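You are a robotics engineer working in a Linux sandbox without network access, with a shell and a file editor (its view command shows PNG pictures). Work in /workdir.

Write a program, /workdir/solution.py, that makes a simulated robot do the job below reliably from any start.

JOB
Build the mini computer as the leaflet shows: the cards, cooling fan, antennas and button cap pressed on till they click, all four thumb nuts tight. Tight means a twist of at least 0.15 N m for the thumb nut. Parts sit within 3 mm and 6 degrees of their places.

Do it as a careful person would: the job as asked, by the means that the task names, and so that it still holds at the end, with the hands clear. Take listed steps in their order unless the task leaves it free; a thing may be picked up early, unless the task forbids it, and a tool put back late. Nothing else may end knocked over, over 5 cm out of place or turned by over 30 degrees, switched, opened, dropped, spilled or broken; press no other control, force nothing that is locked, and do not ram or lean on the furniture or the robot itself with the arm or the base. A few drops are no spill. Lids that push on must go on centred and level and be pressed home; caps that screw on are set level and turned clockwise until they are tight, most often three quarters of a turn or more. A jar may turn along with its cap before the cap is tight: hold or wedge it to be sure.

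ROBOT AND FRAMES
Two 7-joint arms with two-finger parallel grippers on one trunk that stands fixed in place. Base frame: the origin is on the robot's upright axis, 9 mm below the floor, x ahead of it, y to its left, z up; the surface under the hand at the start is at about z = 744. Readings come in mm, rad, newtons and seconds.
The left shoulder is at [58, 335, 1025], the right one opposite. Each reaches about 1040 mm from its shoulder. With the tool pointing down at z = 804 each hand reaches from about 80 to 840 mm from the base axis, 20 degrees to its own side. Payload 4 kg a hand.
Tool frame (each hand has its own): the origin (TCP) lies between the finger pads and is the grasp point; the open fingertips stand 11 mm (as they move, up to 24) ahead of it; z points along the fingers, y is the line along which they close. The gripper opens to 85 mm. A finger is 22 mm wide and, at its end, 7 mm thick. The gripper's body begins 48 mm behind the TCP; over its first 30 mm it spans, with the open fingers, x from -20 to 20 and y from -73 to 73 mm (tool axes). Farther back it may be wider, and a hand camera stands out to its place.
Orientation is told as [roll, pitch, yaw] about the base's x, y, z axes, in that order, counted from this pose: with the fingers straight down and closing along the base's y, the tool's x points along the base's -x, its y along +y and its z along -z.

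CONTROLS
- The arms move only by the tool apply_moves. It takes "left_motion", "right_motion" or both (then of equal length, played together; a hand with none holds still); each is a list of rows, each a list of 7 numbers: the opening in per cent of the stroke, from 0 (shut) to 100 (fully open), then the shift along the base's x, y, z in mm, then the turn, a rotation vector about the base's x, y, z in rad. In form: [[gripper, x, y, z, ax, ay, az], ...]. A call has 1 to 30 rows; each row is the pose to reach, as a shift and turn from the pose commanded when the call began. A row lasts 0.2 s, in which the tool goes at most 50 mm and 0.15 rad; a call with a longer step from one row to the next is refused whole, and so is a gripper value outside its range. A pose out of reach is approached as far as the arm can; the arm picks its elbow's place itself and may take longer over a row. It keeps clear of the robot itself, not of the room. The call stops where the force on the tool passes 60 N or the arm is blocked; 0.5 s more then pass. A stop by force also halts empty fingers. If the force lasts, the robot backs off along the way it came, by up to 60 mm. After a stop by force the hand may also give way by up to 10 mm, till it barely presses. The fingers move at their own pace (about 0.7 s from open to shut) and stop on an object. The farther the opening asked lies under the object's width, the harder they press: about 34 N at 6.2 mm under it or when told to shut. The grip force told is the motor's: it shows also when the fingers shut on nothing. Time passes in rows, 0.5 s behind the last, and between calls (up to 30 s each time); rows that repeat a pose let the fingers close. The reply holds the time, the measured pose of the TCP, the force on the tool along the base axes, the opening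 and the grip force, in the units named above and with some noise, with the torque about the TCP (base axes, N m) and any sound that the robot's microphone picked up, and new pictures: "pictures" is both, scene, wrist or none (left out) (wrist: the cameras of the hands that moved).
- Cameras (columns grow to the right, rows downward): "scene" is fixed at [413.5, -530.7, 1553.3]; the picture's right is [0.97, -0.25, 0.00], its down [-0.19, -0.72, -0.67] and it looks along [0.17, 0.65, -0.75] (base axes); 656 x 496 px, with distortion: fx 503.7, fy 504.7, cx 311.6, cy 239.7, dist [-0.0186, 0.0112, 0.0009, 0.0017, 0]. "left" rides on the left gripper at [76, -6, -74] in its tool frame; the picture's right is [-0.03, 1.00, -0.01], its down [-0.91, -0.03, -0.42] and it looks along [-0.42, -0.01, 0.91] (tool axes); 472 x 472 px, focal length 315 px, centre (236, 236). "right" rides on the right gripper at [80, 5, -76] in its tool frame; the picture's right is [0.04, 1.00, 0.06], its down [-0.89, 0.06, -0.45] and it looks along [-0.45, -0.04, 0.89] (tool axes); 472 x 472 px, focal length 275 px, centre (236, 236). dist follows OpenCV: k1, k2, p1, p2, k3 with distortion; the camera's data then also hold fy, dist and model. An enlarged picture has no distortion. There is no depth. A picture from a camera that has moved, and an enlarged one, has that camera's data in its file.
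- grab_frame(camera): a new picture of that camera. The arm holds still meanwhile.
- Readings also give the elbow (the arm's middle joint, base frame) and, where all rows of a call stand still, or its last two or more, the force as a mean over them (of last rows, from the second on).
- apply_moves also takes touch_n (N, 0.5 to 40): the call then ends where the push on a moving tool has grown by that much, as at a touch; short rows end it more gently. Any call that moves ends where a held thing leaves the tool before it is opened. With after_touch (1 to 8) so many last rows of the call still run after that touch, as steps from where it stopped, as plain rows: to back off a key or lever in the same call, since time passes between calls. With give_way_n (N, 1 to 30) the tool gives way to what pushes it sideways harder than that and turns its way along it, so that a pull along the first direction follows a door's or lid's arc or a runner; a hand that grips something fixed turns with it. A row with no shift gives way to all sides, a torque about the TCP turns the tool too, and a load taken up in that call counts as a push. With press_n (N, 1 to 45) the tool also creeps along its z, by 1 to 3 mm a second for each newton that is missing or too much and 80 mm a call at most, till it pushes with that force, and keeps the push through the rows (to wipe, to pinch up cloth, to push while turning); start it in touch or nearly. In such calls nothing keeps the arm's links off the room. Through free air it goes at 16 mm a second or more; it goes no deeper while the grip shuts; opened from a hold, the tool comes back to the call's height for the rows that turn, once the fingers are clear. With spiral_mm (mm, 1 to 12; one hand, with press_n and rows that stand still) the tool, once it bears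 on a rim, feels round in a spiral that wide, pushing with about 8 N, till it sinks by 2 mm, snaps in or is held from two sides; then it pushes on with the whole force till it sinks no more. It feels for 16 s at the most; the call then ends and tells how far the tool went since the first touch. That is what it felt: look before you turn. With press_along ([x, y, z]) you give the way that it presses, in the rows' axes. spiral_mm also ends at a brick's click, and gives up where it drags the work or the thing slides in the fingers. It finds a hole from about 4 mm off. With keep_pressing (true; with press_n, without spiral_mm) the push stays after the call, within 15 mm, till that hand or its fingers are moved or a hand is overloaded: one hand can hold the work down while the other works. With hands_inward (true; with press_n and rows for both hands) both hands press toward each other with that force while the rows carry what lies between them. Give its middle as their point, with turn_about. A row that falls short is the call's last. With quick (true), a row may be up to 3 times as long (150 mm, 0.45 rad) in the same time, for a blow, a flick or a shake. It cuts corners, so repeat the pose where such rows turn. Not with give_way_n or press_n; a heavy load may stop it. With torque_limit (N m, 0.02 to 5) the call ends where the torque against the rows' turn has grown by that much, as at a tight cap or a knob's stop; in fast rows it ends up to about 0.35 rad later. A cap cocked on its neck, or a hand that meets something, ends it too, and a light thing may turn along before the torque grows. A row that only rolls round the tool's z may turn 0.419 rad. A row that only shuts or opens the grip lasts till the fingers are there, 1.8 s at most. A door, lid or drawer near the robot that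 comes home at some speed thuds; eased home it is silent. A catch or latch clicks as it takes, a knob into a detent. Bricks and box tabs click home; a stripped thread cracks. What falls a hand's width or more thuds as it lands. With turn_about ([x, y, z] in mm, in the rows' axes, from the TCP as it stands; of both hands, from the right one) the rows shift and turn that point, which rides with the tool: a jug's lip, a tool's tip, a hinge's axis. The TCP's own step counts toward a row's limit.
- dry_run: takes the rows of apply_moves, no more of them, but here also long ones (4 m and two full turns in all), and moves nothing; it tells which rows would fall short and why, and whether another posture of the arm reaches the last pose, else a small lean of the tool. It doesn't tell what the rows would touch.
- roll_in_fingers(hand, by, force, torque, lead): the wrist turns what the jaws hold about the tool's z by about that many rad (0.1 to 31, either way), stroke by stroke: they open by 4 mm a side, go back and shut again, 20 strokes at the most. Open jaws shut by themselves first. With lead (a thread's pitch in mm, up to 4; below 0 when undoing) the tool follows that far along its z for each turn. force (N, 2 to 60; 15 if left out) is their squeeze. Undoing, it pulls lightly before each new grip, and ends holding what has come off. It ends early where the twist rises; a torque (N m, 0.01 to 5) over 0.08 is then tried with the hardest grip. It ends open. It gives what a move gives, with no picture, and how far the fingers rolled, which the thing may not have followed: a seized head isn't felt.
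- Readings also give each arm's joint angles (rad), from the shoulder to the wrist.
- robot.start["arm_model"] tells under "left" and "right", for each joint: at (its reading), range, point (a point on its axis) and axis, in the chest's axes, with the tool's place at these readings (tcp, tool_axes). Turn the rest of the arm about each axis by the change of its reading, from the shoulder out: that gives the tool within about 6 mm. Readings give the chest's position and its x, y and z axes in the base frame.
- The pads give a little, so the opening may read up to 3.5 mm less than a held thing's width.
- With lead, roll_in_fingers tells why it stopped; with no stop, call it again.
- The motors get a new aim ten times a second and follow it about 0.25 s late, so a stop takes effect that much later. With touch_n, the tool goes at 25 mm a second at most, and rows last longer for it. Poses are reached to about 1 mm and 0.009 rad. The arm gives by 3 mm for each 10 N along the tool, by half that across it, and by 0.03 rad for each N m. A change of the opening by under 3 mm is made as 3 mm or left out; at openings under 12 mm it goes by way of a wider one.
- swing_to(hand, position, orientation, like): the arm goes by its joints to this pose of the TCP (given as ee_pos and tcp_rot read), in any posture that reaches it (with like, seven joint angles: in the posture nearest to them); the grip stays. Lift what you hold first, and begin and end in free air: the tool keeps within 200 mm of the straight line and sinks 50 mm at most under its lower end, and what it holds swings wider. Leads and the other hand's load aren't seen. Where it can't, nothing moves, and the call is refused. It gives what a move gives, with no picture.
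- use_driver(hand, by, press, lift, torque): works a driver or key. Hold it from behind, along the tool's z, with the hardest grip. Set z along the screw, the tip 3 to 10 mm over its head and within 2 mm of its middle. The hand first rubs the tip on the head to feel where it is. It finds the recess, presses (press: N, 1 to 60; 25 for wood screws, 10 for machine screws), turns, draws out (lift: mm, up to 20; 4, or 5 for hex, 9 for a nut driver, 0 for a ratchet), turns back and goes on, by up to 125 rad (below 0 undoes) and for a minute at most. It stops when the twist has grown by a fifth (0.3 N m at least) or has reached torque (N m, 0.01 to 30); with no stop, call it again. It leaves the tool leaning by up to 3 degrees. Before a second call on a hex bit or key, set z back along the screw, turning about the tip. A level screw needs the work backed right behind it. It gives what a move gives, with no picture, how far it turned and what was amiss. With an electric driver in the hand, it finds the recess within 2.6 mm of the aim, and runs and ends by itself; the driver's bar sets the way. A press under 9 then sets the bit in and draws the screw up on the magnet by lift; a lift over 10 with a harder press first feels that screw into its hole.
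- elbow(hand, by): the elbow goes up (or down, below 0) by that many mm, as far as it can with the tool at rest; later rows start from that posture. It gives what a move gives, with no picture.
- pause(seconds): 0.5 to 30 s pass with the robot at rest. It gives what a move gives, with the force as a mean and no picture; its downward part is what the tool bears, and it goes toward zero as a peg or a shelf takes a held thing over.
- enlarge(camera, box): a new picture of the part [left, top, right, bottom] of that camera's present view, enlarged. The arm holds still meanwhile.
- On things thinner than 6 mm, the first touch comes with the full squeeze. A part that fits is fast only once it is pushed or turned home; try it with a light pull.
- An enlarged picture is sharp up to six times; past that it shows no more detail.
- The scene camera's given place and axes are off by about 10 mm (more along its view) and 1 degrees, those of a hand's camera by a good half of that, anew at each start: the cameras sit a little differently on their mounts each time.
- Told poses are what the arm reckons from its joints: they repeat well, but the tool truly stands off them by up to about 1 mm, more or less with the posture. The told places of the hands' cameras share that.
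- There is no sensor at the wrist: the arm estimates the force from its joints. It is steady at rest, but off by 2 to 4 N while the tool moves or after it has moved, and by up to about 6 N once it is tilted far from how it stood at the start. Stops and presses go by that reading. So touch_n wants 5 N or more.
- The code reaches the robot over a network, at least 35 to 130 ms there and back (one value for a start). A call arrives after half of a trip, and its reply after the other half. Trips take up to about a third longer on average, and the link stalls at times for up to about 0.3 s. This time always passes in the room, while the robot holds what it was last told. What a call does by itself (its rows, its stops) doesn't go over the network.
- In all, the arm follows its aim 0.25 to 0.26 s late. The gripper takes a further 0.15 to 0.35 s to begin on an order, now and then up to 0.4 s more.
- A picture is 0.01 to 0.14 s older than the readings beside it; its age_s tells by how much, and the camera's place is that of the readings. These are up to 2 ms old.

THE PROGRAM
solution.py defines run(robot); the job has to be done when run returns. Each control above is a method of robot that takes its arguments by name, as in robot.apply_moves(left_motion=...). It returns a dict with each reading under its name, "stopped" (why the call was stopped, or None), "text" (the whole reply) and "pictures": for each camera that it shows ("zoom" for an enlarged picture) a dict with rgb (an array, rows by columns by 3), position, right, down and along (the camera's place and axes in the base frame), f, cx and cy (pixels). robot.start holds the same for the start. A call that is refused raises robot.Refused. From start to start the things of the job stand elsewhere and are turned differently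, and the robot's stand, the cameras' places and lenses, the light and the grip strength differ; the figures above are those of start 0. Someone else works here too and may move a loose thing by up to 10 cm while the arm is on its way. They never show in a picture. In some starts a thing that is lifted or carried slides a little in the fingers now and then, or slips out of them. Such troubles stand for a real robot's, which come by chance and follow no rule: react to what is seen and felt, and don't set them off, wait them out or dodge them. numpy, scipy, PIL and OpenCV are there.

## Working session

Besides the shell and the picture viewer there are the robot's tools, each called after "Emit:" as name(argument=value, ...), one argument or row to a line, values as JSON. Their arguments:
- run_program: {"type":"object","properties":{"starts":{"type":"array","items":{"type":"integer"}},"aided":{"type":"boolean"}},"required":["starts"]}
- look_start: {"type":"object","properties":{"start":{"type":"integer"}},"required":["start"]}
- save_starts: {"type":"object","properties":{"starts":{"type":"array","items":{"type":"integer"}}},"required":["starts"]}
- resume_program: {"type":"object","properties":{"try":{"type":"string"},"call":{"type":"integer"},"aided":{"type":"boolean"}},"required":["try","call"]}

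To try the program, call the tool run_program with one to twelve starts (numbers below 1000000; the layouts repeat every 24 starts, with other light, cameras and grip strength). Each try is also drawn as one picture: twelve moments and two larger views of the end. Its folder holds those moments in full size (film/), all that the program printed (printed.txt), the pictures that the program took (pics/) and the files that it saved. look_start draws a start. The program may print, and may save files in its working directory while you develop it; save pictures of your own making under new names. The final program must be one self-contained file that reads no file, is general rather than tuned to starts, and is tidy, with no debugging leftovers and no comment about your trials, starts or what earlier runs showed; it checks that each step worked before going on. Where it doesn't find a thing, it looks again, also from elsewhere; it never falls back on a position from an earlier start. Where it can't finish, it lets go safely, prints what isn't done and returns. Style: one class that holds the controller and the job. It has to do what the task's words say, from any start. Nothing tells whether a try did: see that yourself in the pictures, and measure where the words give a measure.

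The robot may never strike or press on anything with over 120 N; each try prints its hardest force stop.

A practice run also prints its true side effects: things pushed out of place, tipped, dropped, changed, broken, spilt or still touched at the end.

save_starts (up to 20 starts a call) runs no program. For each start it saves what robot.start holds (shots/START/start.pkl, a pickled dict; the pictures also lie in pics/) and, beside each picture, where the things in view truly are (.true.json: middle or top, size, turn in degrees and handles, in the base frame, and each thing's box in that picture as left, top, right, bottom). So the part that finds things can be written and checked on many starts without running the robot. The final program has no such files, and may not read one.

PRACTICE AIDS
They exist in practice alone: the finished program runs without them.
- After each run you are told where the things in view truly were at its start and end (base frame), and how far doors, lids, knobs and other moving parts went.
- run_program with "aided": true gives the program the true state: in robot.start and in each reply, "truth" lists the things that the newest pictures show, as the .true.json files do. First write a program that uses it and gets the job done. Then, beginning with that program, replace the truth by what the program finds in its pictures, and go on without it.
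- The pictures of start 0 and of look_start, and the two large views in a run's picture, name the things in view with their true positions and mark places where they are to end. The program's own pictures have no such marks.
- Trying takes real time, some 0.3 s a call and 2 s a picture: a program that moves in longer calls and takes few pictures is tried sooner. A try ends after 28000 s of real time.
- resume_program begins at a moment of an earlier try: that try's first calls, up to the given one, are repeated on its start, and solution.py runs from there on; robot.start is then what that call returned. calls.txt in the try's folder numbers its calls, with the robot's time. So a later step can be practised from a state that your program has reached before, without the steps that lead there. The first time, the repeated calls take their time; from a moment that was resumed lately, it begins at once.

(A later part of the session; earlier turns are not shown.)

View /workdir/view/a.png

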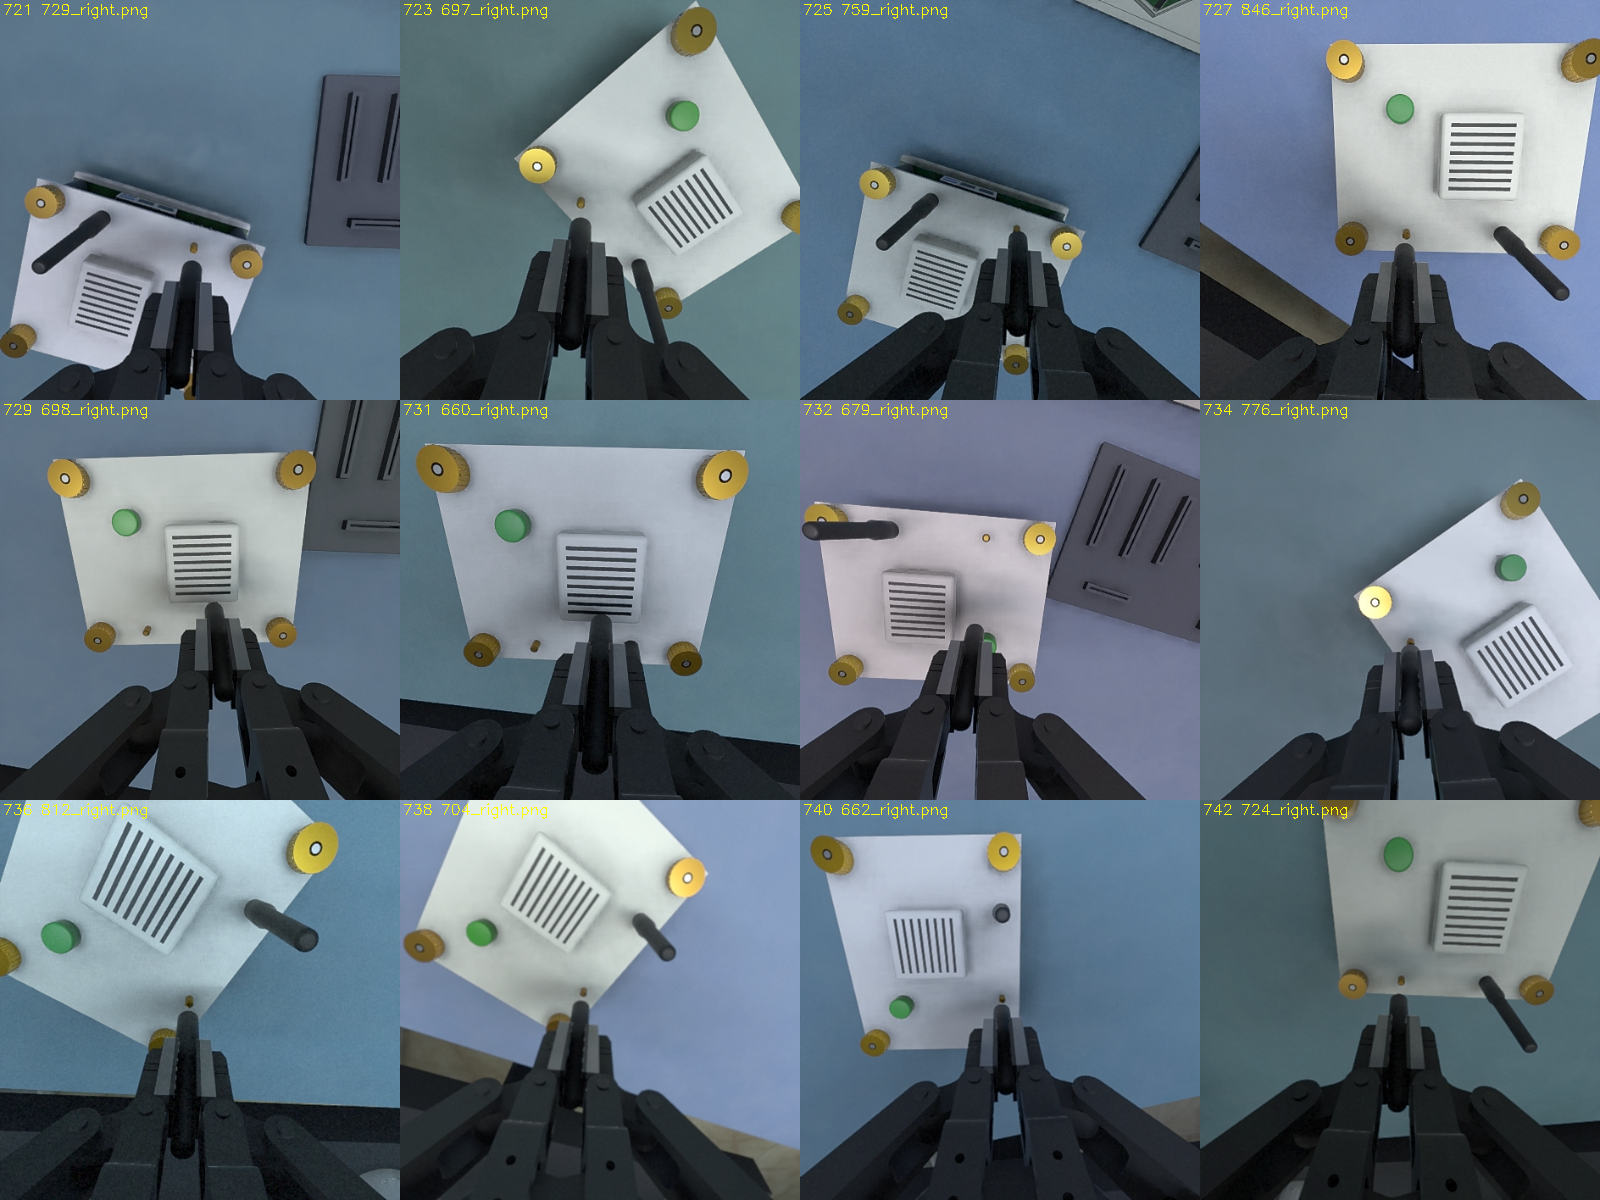

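View /workdir/view/b.png

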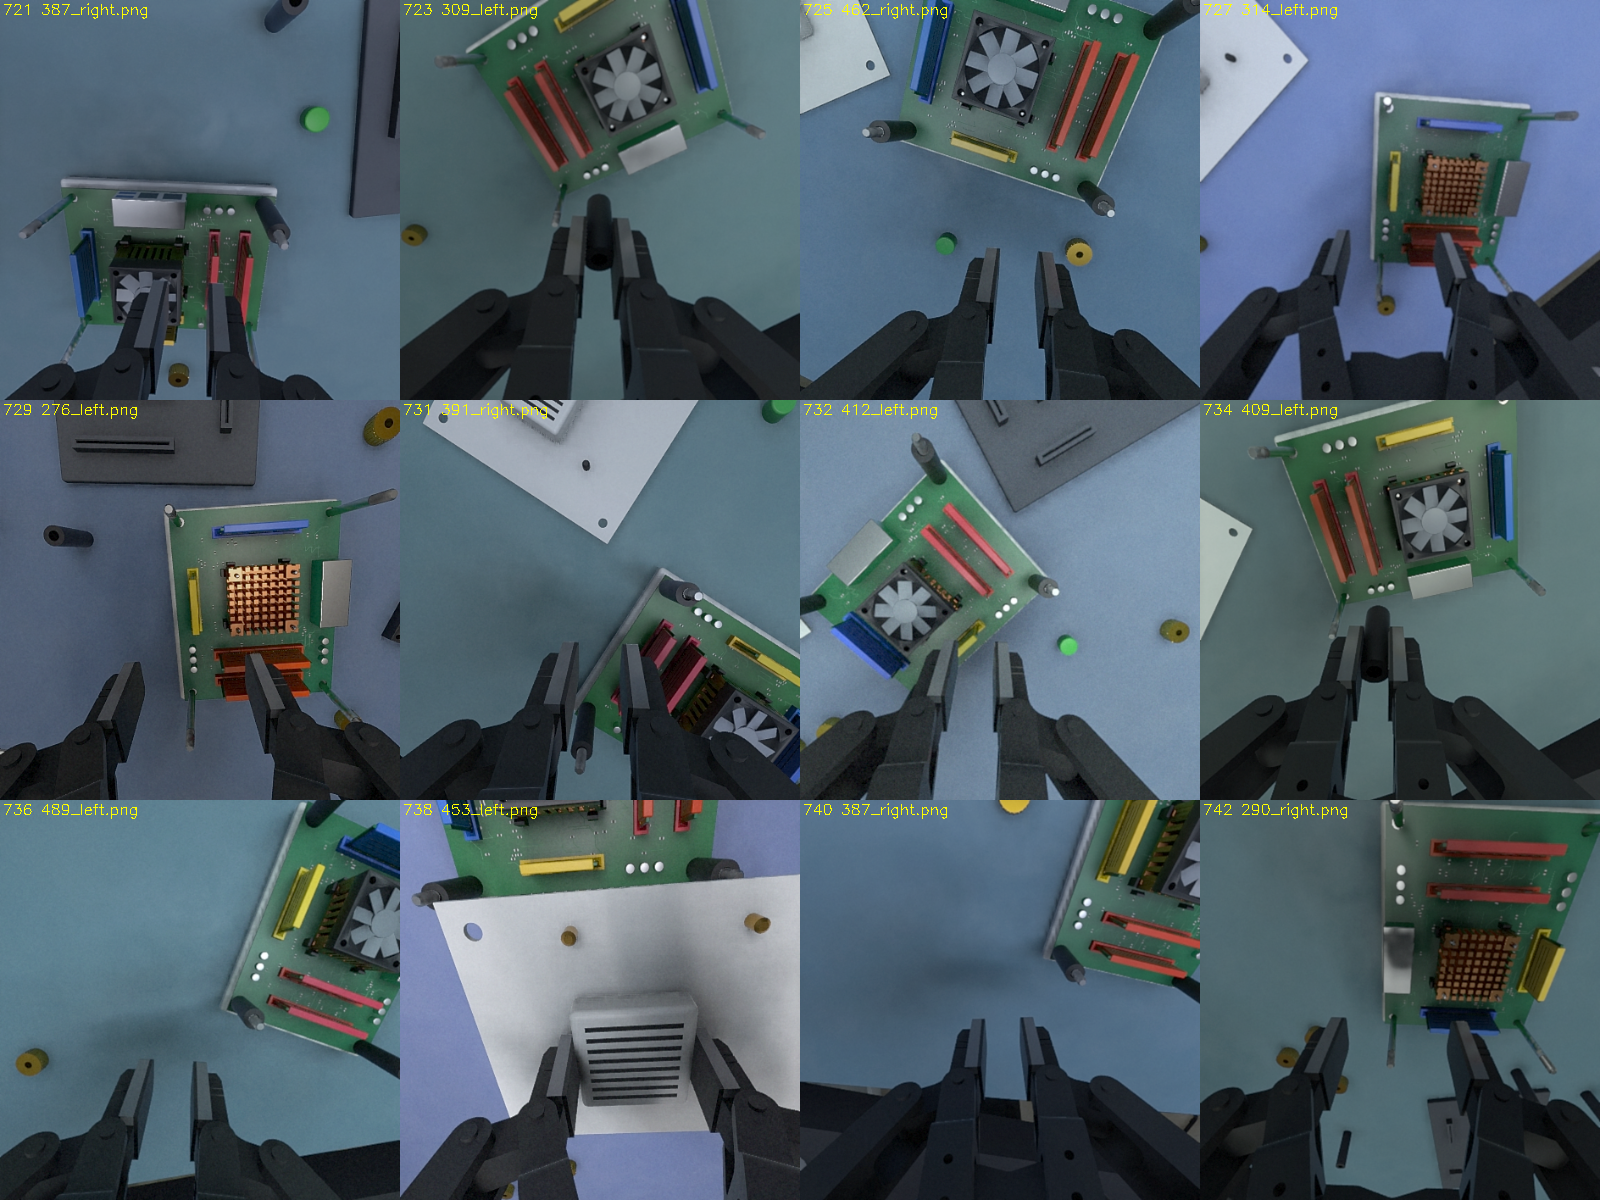

